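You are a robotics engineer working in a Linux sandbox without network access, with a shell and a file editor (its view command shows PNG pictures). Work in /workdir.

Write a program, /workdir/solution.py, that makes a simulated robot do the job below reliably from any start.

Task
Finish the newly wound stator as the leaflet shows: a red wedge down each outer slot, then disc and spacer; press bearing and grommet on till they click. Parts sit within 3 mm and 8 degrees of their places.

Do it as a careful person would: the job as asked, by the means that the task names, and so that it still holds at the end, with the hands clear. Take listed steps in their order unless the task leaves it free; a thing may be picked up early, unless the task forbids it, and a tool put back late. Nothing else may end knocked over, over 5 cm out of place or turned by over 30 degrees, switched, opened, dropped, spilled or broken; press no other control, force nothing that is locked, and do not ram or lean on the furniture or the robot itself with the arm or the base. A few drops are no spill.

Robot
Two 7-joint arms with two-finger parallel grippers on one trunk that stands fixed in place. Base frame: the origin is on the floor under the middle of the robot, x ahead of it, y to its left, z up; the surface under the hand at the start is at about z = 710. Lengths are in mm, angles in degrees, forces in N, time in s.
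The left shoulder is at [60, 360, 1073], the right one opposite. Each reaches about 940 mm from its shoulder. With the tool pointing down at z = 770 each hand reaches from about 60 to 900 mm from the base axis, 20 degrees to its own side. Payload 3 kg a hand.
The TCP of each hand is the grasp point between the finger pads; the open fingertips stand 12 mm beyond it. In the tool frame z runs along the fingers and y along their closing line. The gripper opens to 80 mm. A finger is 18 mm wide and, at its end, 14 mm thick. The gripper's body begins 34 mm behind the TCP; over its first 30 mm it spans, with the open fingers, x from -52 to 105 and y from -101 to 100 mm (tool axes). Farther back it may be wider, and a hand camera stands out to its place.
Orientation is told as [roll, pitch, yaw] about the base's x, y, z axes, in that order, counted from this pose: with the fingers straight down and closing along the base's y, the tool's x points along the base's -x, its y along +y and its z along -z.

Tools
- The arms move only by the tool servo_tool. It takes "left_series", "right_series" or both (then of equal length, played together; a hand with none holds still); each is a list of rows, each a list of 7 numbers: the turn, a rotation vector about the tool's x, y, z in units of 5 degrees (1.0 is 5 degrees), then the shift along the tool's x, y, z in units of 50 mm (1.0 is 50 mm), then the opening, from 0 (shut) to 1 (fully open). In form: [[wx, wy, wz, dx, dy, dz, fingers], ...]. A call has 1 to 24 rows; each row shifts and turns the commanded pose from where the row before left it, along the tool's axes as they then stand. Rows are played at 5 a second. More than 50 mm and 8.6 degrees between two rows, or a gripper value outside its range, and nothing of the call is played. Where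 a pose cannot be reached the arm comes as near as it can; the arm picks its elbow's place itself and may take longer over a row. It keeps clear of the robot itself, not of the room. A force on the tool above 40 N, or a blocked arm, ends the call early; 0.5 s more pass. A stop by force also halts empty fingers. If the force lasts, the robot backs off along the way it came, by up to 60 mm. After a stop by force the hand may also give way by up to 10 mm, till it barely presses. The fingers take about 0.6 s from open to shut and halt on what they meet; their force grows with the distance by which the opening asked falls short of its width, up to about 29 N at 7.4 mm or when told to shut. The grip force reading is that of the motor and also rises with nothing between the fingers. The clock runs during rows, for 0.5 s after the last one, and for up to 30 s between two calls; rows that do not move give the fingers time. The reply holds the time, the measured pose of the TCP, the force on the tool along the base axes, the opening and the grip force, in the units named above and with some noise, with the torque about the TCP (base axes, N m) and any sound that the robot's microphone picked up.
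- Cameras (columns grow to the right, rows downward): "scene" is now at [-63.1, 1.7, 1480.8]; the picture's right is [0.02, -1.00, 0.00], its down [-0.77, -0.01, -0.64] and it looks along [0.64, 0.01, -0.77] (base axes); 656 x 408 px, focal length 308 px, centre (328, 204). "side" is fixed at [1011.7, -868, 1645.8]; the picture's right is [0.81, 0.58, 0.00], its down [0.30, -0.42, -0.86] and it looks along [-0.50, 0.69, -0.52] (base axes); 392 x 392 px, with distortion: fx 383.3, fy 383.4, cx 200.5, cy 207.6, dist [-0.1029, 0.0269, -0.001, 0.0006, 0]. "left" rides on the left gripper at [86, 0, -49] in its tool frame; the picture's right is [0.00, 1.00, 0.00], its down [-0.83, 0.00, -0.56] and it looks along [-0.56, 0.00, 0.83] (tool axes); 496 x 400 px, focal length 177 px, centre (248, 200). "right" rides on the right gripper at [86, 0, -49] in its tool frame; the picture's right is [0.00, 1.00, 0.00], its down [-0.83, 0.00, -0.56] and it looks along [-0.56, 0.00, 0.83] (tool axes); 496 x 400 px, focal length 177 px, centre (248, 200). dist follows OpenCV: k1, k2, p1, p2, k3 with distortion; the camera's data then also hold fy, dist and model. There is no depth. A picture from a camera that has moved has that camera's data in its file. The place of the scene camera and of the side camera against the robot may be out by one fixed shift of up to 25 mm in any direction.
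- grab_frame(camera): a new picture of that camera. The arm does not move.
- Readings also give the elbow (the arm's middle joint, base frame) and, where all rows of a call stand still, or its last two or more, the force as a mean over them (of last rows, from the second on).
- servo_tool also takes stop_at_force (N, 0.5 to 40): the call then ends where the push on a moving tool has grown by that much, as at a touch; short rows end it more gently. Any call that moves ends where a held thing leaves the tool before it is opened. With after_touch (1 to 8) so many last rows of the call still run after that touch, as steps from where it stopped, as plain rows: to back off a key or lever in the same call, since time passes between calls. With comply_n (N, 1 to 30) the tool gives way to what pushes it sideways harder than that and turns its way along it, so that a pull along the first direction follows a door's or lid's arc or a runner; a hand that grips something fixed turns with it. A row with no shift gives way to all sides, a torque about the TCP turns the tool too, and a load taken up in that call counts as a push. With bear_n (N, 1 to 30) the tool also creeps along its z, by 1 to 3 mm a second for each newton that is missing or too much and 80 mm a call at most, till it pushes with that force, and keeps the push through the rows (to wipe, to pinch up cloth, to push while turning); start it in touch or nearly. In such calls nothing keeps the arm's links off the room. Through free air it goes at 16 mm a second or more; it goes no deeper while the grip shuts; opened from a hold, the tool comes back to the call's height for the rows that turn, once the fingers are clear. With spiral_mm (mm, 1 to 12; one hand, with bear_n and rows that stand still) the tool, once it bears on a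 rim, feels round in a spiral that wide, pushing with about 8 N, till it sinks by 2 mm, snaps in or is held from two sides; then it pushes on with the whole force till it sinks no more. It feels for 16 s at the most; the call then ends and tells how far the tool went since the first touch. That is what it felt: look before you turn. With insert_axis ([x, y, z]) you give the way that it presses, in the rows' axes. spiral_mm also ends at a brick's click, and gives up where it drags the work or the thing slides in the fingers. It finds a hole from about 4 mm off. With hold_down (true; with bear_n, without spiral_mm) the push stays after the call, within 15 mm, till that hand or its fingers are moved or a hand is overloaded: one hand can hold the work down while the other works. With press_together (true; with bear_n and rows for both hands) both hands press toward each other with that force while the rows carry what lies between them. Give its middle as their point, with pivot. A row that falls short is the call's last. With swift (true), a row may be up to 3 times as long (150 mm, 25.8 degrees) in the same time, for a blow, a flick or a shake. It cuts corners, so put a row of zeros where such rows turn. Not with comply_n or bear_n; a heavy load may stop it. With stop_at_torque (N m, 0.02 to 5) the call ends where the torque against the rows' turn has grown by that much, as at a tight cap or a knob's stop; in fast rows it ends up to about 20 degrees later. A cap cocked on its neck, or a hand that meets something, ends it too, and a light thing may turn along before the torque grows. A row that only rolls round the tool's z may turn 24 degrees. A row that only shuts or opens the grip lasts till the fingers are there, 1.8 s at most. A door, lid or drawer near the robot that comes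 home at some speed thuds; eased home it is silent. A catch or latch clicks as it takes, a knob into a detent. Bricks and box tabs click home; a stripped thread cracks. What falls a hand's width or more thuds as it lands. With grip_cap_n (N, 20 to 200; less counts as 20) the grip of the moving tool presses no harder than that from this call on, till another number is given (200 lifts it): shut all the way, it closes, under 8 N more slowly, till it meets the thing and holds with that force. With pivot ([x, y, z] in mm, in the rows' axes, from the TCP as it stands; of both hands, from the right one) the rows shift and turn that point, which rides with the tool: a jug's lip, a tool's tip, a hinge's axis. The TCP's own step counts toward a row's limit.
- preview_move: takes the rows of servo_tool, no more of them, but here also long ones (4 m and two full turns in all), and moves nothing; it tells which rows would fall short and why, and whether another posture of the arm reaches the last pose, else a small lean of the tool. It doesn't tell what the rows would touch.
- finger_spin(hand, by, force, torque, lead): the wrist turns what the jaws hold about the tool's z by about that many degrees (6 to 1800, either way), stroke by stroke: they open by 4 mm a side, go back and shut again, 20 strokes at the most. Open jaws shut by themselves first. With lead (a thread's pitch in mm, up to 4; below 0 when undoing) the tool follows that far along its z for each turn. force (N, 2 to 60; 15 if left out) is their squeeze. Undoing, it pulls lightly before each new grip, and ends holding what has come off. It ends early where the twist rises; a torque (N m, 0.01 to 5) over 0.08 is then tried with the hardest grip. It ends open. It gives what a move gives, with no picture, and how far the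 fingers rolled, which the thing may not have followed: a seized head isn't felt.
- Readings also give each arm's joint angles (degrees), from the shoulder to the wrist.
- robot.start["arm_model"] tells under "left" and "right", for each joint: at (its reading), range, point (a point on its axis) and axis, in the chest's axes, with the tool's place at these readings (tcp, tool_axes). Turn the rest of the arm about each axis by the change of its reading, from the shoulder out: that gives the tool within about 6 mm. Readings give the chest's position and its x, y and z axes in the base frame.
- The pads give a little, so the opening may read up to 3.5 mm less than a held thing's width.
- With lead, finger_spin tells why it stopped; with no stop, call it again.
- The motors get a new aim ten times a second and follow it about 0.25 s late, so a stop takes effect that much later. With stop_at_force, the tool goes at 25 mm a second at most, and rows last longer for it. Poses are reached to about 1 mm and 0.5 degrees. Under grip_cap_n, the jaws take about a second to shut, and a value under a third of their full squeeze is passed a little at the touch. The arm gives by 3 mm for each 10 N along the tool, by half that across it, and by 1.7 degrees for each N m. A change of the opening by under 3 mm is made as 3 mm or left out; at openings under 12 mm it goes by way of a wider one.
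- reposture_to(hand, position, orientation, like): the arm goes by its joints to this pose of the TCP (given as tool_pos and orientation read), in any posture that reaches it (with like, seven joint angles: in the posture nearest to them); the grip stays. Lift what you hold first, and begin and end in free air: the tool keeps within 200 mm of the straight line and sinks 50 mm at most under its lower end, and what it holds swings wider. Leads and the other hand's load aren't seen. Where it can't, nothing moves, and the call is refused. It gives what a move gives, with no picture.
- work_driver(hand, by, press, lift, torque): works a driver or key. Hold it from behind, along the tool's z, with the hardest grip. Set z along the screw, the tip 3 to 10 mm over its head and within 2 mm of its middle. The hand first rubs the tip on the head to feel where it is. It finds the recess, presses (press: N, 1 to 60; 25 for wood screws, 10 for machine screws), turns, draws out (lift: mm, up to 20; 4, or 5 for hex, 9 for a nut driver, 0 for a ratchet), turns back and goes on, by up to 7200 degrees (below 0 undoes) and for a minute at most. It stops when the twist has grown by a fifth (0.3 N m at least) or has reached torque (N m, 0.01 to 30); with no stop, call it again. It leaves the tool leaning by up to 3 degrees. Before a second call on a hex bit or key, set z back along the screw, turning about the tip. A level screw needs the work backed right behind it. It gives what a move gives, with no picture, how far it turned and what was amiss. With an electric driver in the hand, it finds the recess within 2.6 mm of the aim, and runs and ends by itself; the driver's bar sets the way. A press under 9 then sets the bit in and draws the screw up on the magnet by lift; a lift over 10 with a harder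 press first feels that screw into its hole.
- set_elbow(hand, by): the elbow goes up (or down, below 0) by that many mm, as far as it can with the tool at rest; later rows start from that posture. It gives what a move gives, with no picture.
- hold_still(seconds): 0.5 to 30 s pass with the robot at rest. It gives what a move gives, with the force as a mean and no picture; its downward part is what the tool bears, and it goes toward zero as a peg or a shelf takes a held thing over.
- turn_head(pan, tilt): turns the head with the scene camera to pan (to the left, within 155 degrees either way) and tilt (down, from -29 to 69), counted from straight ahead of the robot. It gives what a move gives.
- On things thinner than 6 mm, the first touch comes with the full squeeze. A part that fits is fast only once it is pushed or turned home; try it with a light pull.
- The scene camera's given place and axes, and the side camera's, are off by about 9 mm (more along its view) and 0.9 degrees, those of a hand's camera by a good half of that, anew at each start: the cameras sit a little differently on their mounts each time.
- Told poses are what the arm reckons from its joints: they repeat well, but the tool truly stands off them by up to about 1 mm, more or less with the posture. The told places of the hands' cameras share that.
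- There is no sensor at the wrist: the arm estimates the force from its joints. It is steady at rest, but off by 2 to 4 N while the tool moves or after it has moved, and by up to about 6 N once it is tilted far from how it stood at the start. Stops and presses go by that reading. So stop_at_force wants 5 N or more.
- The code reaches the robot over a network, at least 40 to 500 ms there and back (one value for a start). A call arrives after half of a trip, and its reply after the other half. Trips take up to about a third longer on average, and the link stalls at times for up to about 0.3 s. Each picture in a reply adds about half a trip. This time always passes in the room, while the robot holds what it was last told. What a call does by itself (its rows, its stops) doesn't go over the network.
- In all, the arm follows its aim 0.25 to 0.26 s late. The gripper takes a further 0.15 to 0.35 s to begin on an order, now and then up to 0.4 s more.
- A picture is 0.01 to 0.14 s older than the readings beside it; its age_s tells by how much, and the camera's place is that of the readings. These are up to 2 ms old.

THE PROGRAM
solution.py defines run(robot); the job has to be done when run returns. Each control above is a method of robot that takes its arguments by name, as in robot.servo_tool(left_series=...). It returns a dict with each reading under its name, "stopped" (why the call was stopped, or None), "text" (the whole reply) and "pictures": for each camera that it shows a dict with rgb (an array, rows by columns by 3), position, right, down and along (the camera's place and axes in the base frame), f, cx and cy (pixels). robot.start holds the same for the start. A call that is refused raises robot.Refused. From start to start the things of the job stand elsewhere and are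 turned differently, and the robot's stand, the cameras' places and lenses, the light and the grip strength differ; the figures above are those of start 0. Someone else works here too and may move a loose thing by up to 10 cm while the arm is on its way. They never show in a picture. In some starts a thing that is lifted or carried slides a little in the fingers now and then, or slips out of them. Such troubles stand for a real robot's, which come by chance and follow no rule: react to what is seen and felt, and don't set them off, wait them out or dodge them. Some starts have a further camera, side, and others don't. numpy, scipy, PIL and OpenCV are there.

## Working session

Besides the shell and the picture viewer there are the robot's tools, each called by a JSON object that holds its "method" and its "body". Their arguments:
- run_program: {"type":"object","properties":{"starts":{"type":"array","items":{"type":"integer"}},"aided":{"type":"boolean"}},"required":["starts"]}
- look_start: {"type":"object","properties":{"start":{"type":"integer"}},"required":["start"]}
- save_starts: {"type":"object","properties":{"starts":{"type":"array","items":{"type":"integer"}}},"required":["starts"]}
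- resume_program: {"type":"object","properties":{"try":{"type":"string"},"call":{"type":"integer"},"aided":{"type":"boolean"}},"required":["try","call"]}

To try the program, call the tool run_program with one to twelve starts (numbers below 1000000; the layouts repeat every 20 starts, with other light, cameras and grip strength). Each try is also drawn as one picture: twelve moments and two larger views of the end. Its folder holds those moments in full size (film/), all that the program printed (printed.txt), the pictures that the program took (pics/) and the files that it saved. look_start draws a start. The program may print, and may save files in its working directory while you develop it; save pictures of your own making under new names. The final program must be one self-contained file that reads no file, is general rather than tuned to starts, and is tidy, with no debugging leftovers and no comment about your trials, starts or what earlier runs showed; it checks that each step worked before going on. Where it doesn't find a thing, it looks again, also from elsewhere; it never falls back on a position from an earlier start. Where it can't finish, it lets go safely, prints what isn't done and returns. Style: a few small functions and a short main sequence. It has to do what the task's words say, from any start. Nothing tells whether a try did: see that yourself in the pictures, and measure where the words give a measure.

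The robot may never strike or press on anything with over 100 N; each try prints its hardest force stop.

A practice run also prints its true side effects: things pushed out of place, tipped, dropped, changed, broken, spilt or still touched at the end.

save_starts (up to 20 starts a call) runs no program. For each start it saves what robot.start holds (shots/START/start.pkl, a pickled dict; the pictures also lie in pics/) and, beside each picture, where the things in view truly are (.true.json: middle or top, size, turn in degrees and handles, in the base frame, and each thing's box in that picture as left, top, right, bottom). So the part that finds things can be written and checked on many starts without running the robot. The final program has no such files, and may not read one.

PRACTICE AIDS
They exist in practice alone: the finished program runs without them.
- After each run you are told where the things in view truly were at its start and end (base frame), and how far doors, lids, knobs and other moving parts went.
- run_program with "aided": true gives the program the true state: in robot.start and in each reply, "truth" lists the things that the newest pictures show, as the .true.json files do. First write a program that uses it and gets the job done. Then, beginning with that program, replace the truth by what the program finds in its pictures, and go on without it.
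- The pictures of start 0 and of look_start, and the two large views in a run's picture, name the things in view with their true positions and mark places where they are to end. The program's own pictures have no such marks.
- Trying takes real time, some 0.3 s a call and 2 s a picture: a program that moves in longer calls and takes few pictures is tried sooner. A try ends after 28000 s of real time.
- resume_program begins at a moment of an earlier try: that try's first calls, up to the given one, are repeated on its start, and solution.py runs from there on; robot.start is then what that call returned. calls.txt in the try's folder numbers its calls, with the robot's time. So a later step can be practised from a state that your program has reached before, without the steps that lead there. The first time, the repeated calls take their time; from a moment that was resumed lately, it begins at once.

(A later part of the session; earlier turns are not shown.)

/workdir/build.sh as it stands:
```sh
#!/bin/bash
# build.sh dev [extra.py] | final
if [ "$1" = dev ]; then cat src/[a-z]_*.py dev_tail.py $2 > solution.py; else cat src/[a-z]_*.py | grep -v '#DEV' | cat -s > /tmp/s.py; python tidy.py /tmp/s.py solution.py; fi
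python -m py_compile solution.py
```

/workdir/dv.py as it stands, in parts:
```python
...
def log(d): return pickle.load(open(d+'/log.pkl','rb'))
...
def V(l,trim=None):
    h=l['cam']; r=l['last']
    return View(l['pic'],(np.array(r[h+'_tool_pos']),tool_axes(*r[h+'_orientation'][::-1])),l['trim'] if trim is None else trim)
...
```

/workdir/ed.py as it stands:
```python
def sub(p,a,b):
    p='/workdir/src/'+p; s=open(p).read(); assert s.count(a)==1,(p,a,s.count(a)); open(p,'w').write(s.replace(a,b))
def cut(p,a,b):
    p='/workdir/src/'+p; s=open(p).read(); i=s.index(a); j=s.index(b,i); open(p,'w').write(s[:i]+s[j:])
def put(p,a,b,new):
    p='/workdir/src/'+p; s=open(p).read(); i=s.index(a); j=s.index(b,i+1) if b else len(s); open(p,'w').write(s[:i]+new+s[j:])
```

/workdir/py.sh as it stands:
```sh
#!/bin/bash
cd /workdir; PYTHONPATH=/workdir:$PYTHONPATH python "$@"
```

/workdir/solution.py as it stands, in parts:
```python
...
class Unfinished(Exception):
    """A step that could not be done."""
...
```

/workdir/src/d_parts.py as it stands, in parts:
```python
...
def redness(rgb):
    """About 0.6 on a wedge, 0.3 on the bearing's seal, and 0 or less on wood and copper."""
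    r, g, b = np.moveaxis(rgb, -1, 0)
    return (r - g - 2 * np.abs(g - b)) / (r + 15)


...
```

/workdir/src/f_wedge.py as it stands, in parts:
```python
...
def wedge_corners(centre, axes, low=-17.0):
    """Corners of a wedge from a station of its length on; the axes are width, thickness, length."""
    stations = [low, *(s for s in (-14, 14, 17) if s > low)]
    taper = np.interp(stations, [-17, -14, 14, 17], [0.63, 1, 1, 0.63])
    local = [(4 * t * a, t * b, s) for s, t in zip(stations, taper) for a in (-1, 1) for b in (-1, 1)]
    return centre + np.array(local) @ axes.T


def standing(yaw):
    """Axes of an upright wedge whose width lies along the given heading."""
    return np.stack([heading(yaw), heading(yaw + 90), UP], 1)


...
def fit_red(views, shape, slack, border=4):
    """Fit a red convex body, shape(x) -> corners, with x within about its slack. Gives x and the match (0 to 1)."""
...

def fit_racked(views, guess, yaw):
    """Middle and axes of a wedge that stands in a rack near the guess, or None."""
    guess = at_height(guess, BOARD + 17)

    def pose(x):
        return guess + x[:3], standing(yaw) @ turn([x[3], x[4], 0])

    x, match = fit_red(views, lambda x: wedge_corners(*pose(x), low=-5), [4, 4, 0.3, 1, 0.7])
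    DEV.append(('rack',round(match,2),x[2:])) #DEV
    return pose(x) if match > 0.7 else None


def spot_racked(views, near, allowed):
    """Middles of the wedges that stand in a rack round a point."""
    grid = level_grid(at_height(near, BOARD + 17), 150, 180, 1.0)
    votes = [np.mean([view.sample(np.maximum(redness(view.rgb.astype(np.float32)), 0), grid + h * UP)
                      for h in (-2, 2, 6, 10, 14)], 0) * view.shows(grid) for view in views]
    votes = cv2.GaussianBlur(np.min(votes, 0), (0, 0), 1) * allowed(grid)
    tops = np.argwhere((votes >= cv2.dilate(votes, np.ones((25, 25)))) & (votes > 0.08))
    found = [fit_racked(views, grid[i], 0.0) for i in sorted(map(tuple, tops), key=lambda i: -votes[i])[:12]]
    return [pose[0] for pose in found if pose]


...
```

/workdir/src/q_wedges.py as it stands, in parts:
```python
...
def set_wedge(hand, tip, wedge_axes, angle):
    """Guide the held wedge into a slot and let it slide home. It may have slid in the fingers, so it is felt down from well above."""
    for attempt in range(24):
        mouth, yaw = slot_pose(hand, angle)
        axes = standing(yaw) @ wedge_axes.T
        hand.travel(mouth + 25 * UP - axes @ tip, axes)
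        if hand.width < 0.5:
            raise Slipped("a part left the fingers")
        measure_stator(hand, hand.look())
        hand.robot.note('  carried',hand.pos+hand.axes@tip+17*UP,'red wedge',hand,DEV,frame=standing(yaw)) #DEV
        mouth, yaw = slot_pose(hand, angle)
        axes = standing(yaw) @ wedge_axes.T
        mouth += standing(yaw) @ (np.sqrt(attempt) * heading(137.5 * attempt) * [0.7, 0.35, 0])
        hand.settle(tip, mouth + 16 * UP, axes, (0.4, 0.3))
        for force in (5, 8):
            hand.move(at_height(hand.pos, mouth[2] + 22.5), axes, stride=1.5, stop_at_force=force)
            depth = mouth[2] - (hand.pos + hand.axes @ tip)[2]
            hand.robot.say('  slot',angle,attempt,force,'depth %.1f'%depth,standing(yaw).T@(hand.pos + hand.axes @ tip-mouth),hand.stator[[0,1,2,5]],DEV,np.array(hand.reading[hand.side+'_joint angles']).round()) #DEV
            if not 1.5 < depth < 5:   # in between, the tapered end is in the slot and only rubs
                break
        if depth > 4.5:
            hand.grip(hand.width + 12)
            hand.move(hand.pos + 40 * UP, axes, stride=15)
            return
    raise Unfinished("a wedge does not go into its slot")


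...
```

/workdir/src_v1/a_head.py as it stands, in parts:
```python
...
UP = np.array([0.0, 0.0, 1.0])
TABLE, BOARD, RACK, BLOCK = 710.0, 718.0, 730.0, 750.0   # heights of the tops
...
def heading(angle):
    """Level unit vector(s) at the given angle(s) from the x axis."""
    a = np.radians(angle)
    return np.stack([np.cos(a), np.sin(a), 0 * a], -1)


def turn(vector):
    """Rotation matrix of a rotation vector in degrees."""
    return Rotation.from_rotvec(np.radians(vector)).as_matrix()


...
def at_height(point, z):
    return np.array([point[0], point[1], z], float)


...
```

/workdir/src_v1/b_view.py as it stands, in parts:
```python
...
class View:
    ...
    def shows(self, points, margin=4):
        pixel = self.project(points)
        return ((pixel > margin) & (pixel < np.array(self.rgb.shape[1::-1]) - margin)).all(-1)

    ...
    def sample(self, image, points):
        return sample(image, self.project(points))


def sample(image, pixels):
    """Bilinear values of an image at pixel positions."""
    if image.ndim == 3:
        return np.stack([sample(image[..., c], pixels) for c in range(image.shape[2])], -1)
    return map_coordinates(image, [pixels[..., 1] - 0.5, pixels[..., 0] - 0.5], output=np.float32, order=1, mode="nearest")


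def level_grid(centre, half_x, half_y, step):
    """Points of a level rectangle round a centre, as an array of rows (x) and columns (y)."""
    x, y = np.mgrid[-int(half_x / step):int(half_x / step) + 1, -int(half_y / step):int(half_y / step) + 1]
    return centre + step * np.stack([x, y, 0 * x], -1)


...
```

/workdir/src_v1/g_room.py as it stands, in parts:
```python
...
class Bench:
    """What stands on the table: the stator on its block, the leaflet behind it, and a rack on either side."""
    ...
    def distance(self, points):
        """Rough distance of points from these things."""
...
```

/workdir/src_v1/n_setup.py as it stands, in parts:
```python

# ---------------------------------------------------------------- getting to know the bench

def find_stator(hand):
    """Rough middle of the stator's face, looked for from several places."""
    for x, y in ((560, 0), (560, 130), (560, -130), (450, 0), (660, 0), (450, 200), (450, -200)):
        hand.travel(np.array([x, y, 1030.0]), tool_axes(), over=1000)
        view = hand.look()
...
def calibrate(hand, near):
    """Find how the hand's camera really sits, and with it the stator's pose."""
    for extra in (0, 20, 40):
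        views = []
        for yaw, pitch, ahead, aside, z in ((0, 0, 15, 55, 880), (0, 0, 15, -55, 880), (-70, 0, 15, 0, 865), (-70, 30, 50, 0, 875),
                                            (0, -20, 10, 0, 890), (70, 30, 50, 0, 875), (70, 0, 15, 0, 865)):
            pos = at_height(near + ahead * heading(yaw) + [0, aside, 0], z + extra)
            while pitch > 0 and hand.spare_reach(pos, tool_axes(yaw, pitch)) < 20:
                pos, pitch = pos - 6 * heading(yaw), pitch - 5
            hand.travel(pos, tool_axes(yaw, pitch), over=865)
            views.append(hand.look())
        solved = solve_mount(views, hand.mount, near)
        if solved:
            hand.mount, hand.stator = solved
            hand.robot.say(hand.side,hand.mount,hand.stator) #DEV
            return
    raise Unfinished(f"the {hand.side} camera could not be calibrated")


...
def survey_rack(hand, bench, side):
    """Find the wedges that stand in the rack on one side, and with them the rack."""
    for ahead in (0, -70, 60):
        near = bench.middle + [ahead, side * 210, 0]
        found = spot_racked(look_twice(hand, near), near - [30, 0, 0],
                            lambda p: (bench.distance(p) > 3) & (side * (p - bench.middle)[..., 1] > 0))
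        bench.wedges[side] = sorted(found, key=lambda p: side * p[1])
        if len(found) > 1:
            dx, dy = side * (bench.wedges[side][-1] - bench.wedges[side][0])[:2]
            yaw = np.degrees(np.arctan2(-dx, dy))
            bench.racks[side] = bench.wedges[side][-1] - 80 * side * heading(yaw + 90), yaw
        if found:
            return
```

View /tmp/m.png

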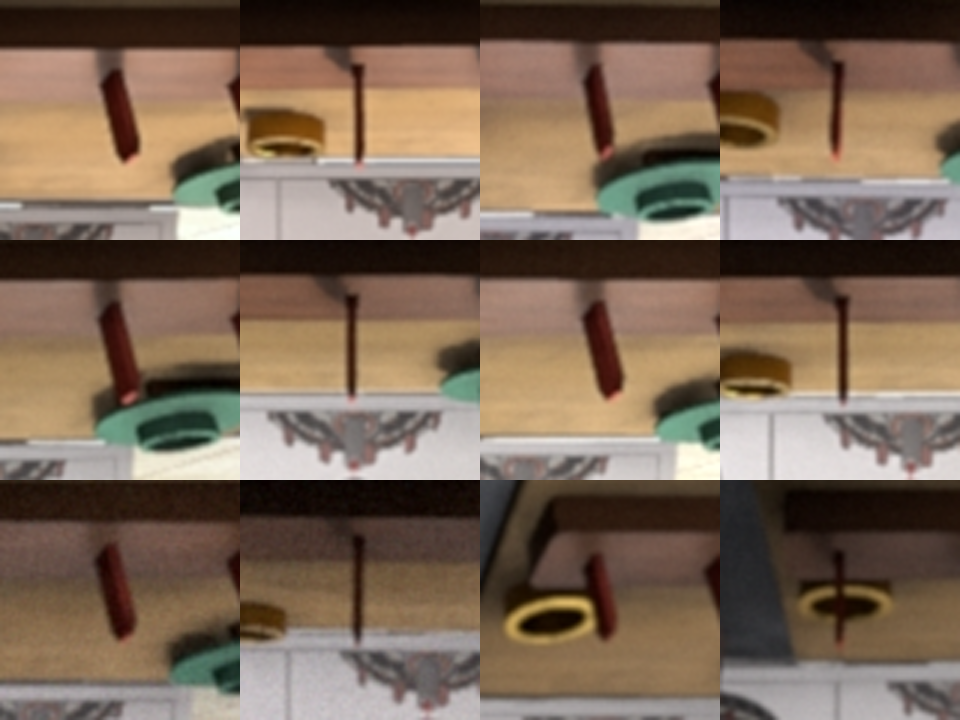

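```bash
cd /workdir && cat > t35.py <<'E'
from dv import *
from multiprocessing import Pool
D=sorted(glob.glob('runs/02[3-68]_*')+glob.glob('runs/030_*'))
def one(d):
    try: L=log(d)
    except Exception: return []
    out=[]
    for i in range(len(L)-1):
        a,b=L[i],L[i+1]
        if i>22 or a['cam']!=b['cam'] or a['stator'] is None: continue
        h=a['cam']; pa,pb=(np.array(l['last'][h+'_tool_pos']) for l in (a,b))
        side=1 if h=='left' else -1
        mid=at_height(a['stator'],0); near=mid+[0,side*210,0]
        if np.linalg.norm((pa+pb)/2-at_height(near+[10,0,0],880))>5: continue
        views=[V(a),V(b)]; bench=Bench(mid)
        T=np.array([t['centre'] for l in (a,b) for t in l['truth'] if 'red wedge' in t['name']])
        grid = level_grid(at_height(near-[30,0,0], BOARD + 17), 150, 180, 1.0)
        votes = [np.mean([view.sample(np.maximum(redness(view.rgb.astype(np.float32)), 0), grid + h * UP) for h in (-2, 2, 6, 10, 14)], 0) * view.shows(grid) for view in views]
        votes = cv2.GaussianBlur(np.min(votes, 0), (0, 0), 1) * ((bench.distance(grid) > 3) & (side * (grid - bench.middle)[..., 1] > 0))
        tops = np.argwhere((votes >= cv2.dilate(votes, np.ones((25, 25)))) & (votes > 0.08))
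        for t in sorted(map(tuple, tops), key=lambda i: -votes[i])[:12]:
            g=grid[t]; r=[]
            for zs in (0.3,0.1):
                pose=lambda x:(g+x[:3],standing(0)@turn([x[3],x[4],0]))
                x,m=fit_red(views,lambda x:wedge_corners(*pose(x),low=-5),[4,4,zs,1,0.7])
                e=T-pose(x)[0]; e=e[np.argmin(np.linalg.norm(e,axis=1))]
                r.append(np.r_[m,e])
            out.append((d[5:],h,votes[t],np.array(r)))
    return out
with Pool(2) as p: R=sum(p.map(one,D),[])
for k in (0,1):
    A=np.array([r[3][k] for r in R]); t=np.linalg.norm(A[:,1:],axis=1)<6
    print(k,t.sum(),(~t).sum(),'true low',np.sort(A[t,0])[:10],'false high',np.sort(A[~t,0])[-10:],'err',A[t,1:].mean(0),A[t,1:].std(0),np.abs(A[t,1:]).max(0))
v=np.array([r[2] for r in R]); print(np.sort(v[t])[:8])
E
time ./py.sh t35.py
```

```text
0 522 173 true low [0.9  0.9  0.9  0.9  0.91 0.91 0.91 0.91 0.92 0.92] false high [0.51 0.52 0.52 0.52 0.53 0.54 0.54 0.54 0.56 0.61] err [ 0.02 -0.08 -0.47] [0.46 0.62 0.56] [1.27 1.69 2.25]
1 522 173 true low [0.88 0.89 0.89 0.89 0.89 0.9  0.9  0.9  0.91 0.91] false high [0.51 0.52 0.52 0.52 0.53 0.53 0.54 0.54 0.55 0.61] err [-0.02 -0.08 -0.1 ] [0.46 0.66 0.12] [1.29 1.99 0.44]
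[0.23 0.24 0.25 0.25 0.27 0.27 0.27 0.27]
real	0m41.300s
user	1m11.404s
sys	0m3.885s
```

```bash
cd /workdir && python - <<'E'
from ed import *
sub('f_wedge.py','''def fit_racked(views, guess, yaw):
    """Middle and axes of a wedge that stands in a rack near the guess, or None."""''','''def fit_racked(views, guess, yaw, least):
    """Middle and axes of a wedge that stands in a rack near the guess, or None if it matches less than `least`."""''')
sub('f_wedge.py','[4, 4, 0.3, 1, 0.7]','[4, 4, 0.15, 1, 0.7]')
sub('f_wedge.py','if match > 0.7 else','if match > least else')
sub('f_wedge.py','fit_racked(views, grid[i], 0.0)','fit_racked(views, grid[i], 0.0, 0.72)')
sub('q_wedges.py','''guess, yaw)
    if seen is None:
        return None
    wedge, lean = seen
''','''guess, yaw, 0.5)
    if seen is None:
        return None
    wedge, lean = seen
    if pitch < 0:   # at this flat angle the distance shows poorly, so the survey counts as much
        wedge += (guess - wedge) @ heading(yaw) / 2 * heading(yaw)
''')
sub('q_wedges.py','''    """Guide the held wedge into a slot and let it slide home. It may have slid in the fingers, so it is felt down from well above."""
    for attempt in range(24):''','''    """Guide the held wedge into a slot and let it slide home.

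    It may have slid in the fingers, so it is felt down from well above, in a widening spiral of places."""
    for attempt in range(32):''')
sub('q_wedges.py','[0.7, 0.35, 0]','[0.95, 0.35, 0]')
sub('n_setup.py','''        for yaw, pitch, ahead, aside, z in ((0, 0, 15, 55, 880), (0, 0, 15, -55, 880), (-70, 0, 15, 0, 865), (-70, 30, 50, 0, 875),
                                            (0, -20, 10, 0, 890), (70, 30, 50, 0, 875), (70, 0, 15, 0, 865)):
''','''        for yaw, pitch, ahead, aside, z in CALIBRATION_POSES:
''')
sub('n_setup.py','''getting to know the bench
''','''getting to know the bench

CALIBRATION_POSES = ((0, 0, 15, 55, 880), (0, 0, 15, -55, 880), (-70, 0, 15, 0, 865), (-70, 30, 50, 0, 875),
                     (0, -20, 10, 0, 890), (70, 30, 50, 0, 875), (70, 0, 15, 0, 865))

''')
E
cat exp/x4.py; cat > t36.py <<'E'
from dv import *
for d in sorted(glob.glob('runs/029_*')):
    L=log(d); mid=at_height(L[-1]['stator'],0); print(d,L[-1]['stator'],len(L))
    T={}
    for l in L[-8:]:
        for t in l['truth']:
            if 'red wedge' in t['name']: T[tuple(t['centre'])]=t
    for t in T.values(): print('  ',(t['centre']-mid).round(),t['yaw'],t['tilt'],t['size'])
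    if d.endswith('t0'):
        for t in L[-1]['truth']:
            if 'wedge' not in t['name'] or 'board' in t['name']: print(t)
E
./py.sh t36.py
```

```text
def run(robot):
    robot=Dev(robot)
    left, right = Hand(robot, "left"), Hand(robot, "right")
    left.other, right.other = right, left
    try:
        bench=get_ready(left,right)
        rng=np.random.default_rng(int(abs(left.stator[1]*100+left.stator[0]*10)))
        for angle in SLOTS:
            hand,tip,wa=get_wedge(left,bench,angle)
            mouth,yaw=slot_pose(hand,angle); axes=standing(yaw)@wa.T; pos=mouth+25*UP-axes@tip
            a=hand.steps([(at_height(hand.pos,870),hand.axes)],40)
            st=hand.steps([(at_height(hand.pos,870),hand.axes),(at_height(pos,870),axes)],40)
            k=rng.integers(len(a)-1,len(st)-1)
            rows=[[*map(float,np.r_[np.asarray(w)/5,np.asarray(d)/50]),0.0 if i<k else 0.15] for i,(w,d) in enumerate(st)]
            hand.reading=robot.servo_tool(**{hand.side+'_series':rows}); hand.opening=12; hand.stay(3)
            robot.say('drop',angle,k,len(st),robot.n)
        for h in (left,right):
            for ahead,aside in ((0,210),(0,80),(-100,60),(80,60),(-100,210)):
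                for y in (-45,45):
                    h.travel(at_height(bench.middle+[ahead+10,h.sign*aside+y,0],880),tool_axes()); h.look()
        seen={}
        for l in robot.L[-20:]:
            for t in l['truth']:
                if 'red wedge' in t['name']: seen[tuple(t['centre'])]=t
        for c,t in seen.items(): robot.say('lies',np.array(c)-bench.middle,{k:v for k,v in t.items() if k in('tilt','turn','yaw')})
        left.park(); right.park()
    finally: robot.save()
runs/029_start0 [565.06 -49.95 767.82   0.     0.    -0.03] 63
   [-113.  185.  711.] 169.0 90 [2.0, 8.0, 34.0]
   [ 28. -17. 771.] 66.0 90 [2.0, 8.0, 34.0]
   [-59.  88. 711.] 163.0 90 [2.0, 8.0, 34.0]
   [   4. -121.  719.] -139.0 90 [2.0, 8.0, 34.0]
   [-112.  140.  711.] -3.0 90 [2.0, 8.0, 34.0]
   [ -32. -114.  719.] 7.0 90 [2.0, 8.0, 34.0]
   [-19.  74. 711.] -90.0 90 [2.0, 8.0, 34.0]
   [ -23. -141.  719.] -139.0 90 [2.0, 8.0, 34.0]
   [-15. 124. 719.] -100.0 90 [2.0, 8.0, 34.0]
   [  8. -87. 711.] -43.0 90 [2.0, 8.0, 34.0]
   [ 35.  83. 711.] 20.0 90 [2.0, 8.0, 34.0]
   [  -9. -211.  719.] -138.0 90 [2.0, 8.0, 34.0]
{'name': 'green insulating disc', 'centre': [597.0, 195.0, 731.0], 'size': [56.0, 56.0, 10.0], 'yaw': -90.0, 'tilt': 0, 'foot_top_z': [726.0, 736.0]}
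{'name': 'brass spacer', 'centre': [620.0, 77.0, 723.0], 'size': [29.0, 29.0, 10.0], 'yaw': 47.0, 'tilt': 0, 'foot_top_z': [718.0, 728.0]}
{'name': 'orange sealed bearing', 'centre': [614.0, -247.0, 723.0], 'size': [35.0, 35.0, 11.0], 'yaw': -34.0, 'tilt': 0, 'foot_top_z': [718.0, 729.0]}
{'name': 'black grommet', 'centre': [553.0, -210.0, 725.0], 'size': [23.0, 23.0, 15.0], 'yaw': 101.0, 'tilt': 0, 'foot_top_z': [718.0, 733.0]}
runs/029_start12 [615.32 -49.82 769.21   0.     0.     0.05] 63
   [-27.  94. 716.] 90.0 109 [2.0, 8.0, 34.0]
   [-46. -84. 714.] -141.0 90 [2.0, 8.0, 34.0]
   [-52. 202. 731.] 26.0 90 [2.0, 8.0, 34.0]
   [ 65. -76. 711.] 90.0 90 [2.0, 8.0, 34.0]
   [-81.  84. 711.] -84.0 90 [2.0, 8.0, 34.0]
   [ -52. -183.  735.] -90.0 6 [2.0, 8.0, 34.0]
   [ 72. 113. 719.] -119.0 90 [2.0, 8.0, 34.0]
   [ -52. -217.  735.] -90.0 6 [2.0, 8.0, 34.0]
   [-31.  92. 711.] 90.0 90 [2.0, 8.0, 34.0]
   [ -5. -84. 711.] -74.0 90 [2.0, 8.0, 34.0]
   [-41.  75. 711.] 83.0 90 [2.0, 8.0, 34.0]
   [ 14. -74. 714.] 86.0 90 [2.0, 8.0, 34.0]
runs/029_start3 [515.23  99.44 768.33   0.     0.    -0.24] 63
   [-20. 152. 719.] 56.0 90 [2.0, 8.0, 34.0]
   [ -17. -139.  719.] -49.0 90 [2.0, 8.0, 34.0]
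   [ -6. 132. 719.] 57.0 90 [2.0, 8.0, 34.0]
   [-27. -80. 711.] -117.0 90 [2.0, 8.0, 34.0]
   [-15.  78. 713.] -169.0 96 [2.0, 8.0, 34.0]
   [-11. -77. 713.] 68.0 87 [2.0, 8.0, 34.0]
   [  1. 105. 719.] -114.0 90 [2.0, 8.0, 34.0]
   [-49. -57. 741.] 9.0 90 [2.0, 8.0, 34.0]
   [-40.  78. 711.] 136.0 90 [2.0, 8.0, 34.0]
   [ -28. -143.  729.] 85.0 112 [2.0, 8.0, 34.0]
   [ 27. 188. 719.] -123.0 90 [2.0, 8.0, 34.0]
   [  -8. -182.  719.] 20.0 90 [2.0, 8.0, 34.0]
```

```bash
cd /workdir && python - <<'E'
from ed import *
sub('n_setup.py','''        if found:
            return
''','''        if found and side in bench.racks:
            return
    if side not in bench.racks:
        raise Unfinished("a rack of wedges was not found")
''')
E
cat tidy.py; ./build.sh final; wc -l solution.py; grep -n "DEV\|say(\|note(" solution.py; awk 'length>125{print FILENAME": "FNR": "length}' solution.py
```

```text
import sys,re,ast
src=open(sys.argv[1]).read().split('\n')
out=[]
for i,l in enumerate(src):
    top=l.startswith(('def ','class ','# -----'))
    after_block=False
    if l and not l.startswith((' ',')')) and not top:
        prev=[p for p in out if p.strip()]
        # a top-level statement after a function or class body
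        j=len(prev)-1
        while j>=0 and prev[j].startswith(' '): j-=1
        after_block=j>=0 and j<len(prev)-1 and prev[j].startswith(('def ','class '))
    if top or after_block:
        while out and not out[-1].strip(): out.pop()
        out+=[''] if out[-1].startswith('# -----') else ['','']
    out.append(l.rstrip())
text='\n'.join(out).rstrip()+'\n'
open(sys.argv[2],'w').write(text)
tree=ast.parse(text)
names=[n.id for n in ast.walk(tree) if isinstance(n,ast.Name) and isinstance(n.ctx,ast.Load)]+[n.attr for n in ast.walk(tree) if isinstance(n,ast.Attribute)]
defined=set()
for n in ast.walk(tree):
    if isinstance(n,(ast.FunctionDef,ast.ClassDef)): defined.add(n.name)
    elif isinstance(n,ast.Name) and isinstance(n.ctx,ast.Store): defined.add(n.id)
    elif isinstance(n,ast.alias): defined.add(n.asname or n.name)
    elif isinstance(n,ast.arg): defined.add(n.arg)
    elif isinstance(n,ast.ExceptHandler) and n.name: defined.add(n.name)
import builtins
print('unused',sorted(d for d in defined if d not in names))
print('undefined',sorted({n.id for n in ast.walk(tree) if isinstance(n,ast.Name)}-defined-set(dir(builtins))))
for f in ast.walk(tree):
    if isinstance(f,ast.FunctionDef):
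        st={n.id for n in ast.walk(f) if isinstance(n,ast.Name) and isinstance(n.ctx,ast.Store)}|{a.arg for a in f.args.args}
        ld={n.id for n in ast.walk(f) if isinstance(n,ast.Name) and isinstance(n.ctx,ast.Load)}
        if st-ld-{'_','self'}: print('unused local',f.name,st-ld-{'_','self'})
print('long',[(i+1,len(l)) for i,l in enumerate(text.split('\n')) if len(l)>130], 'lines',text.count('\n'))
unused ['_', '__init__', 'run']
undefined []
long [] lines 1172
1172 solution.py
solution.py: 252: 130
solution.py: 525: 126
solution.py: 730: 128
```

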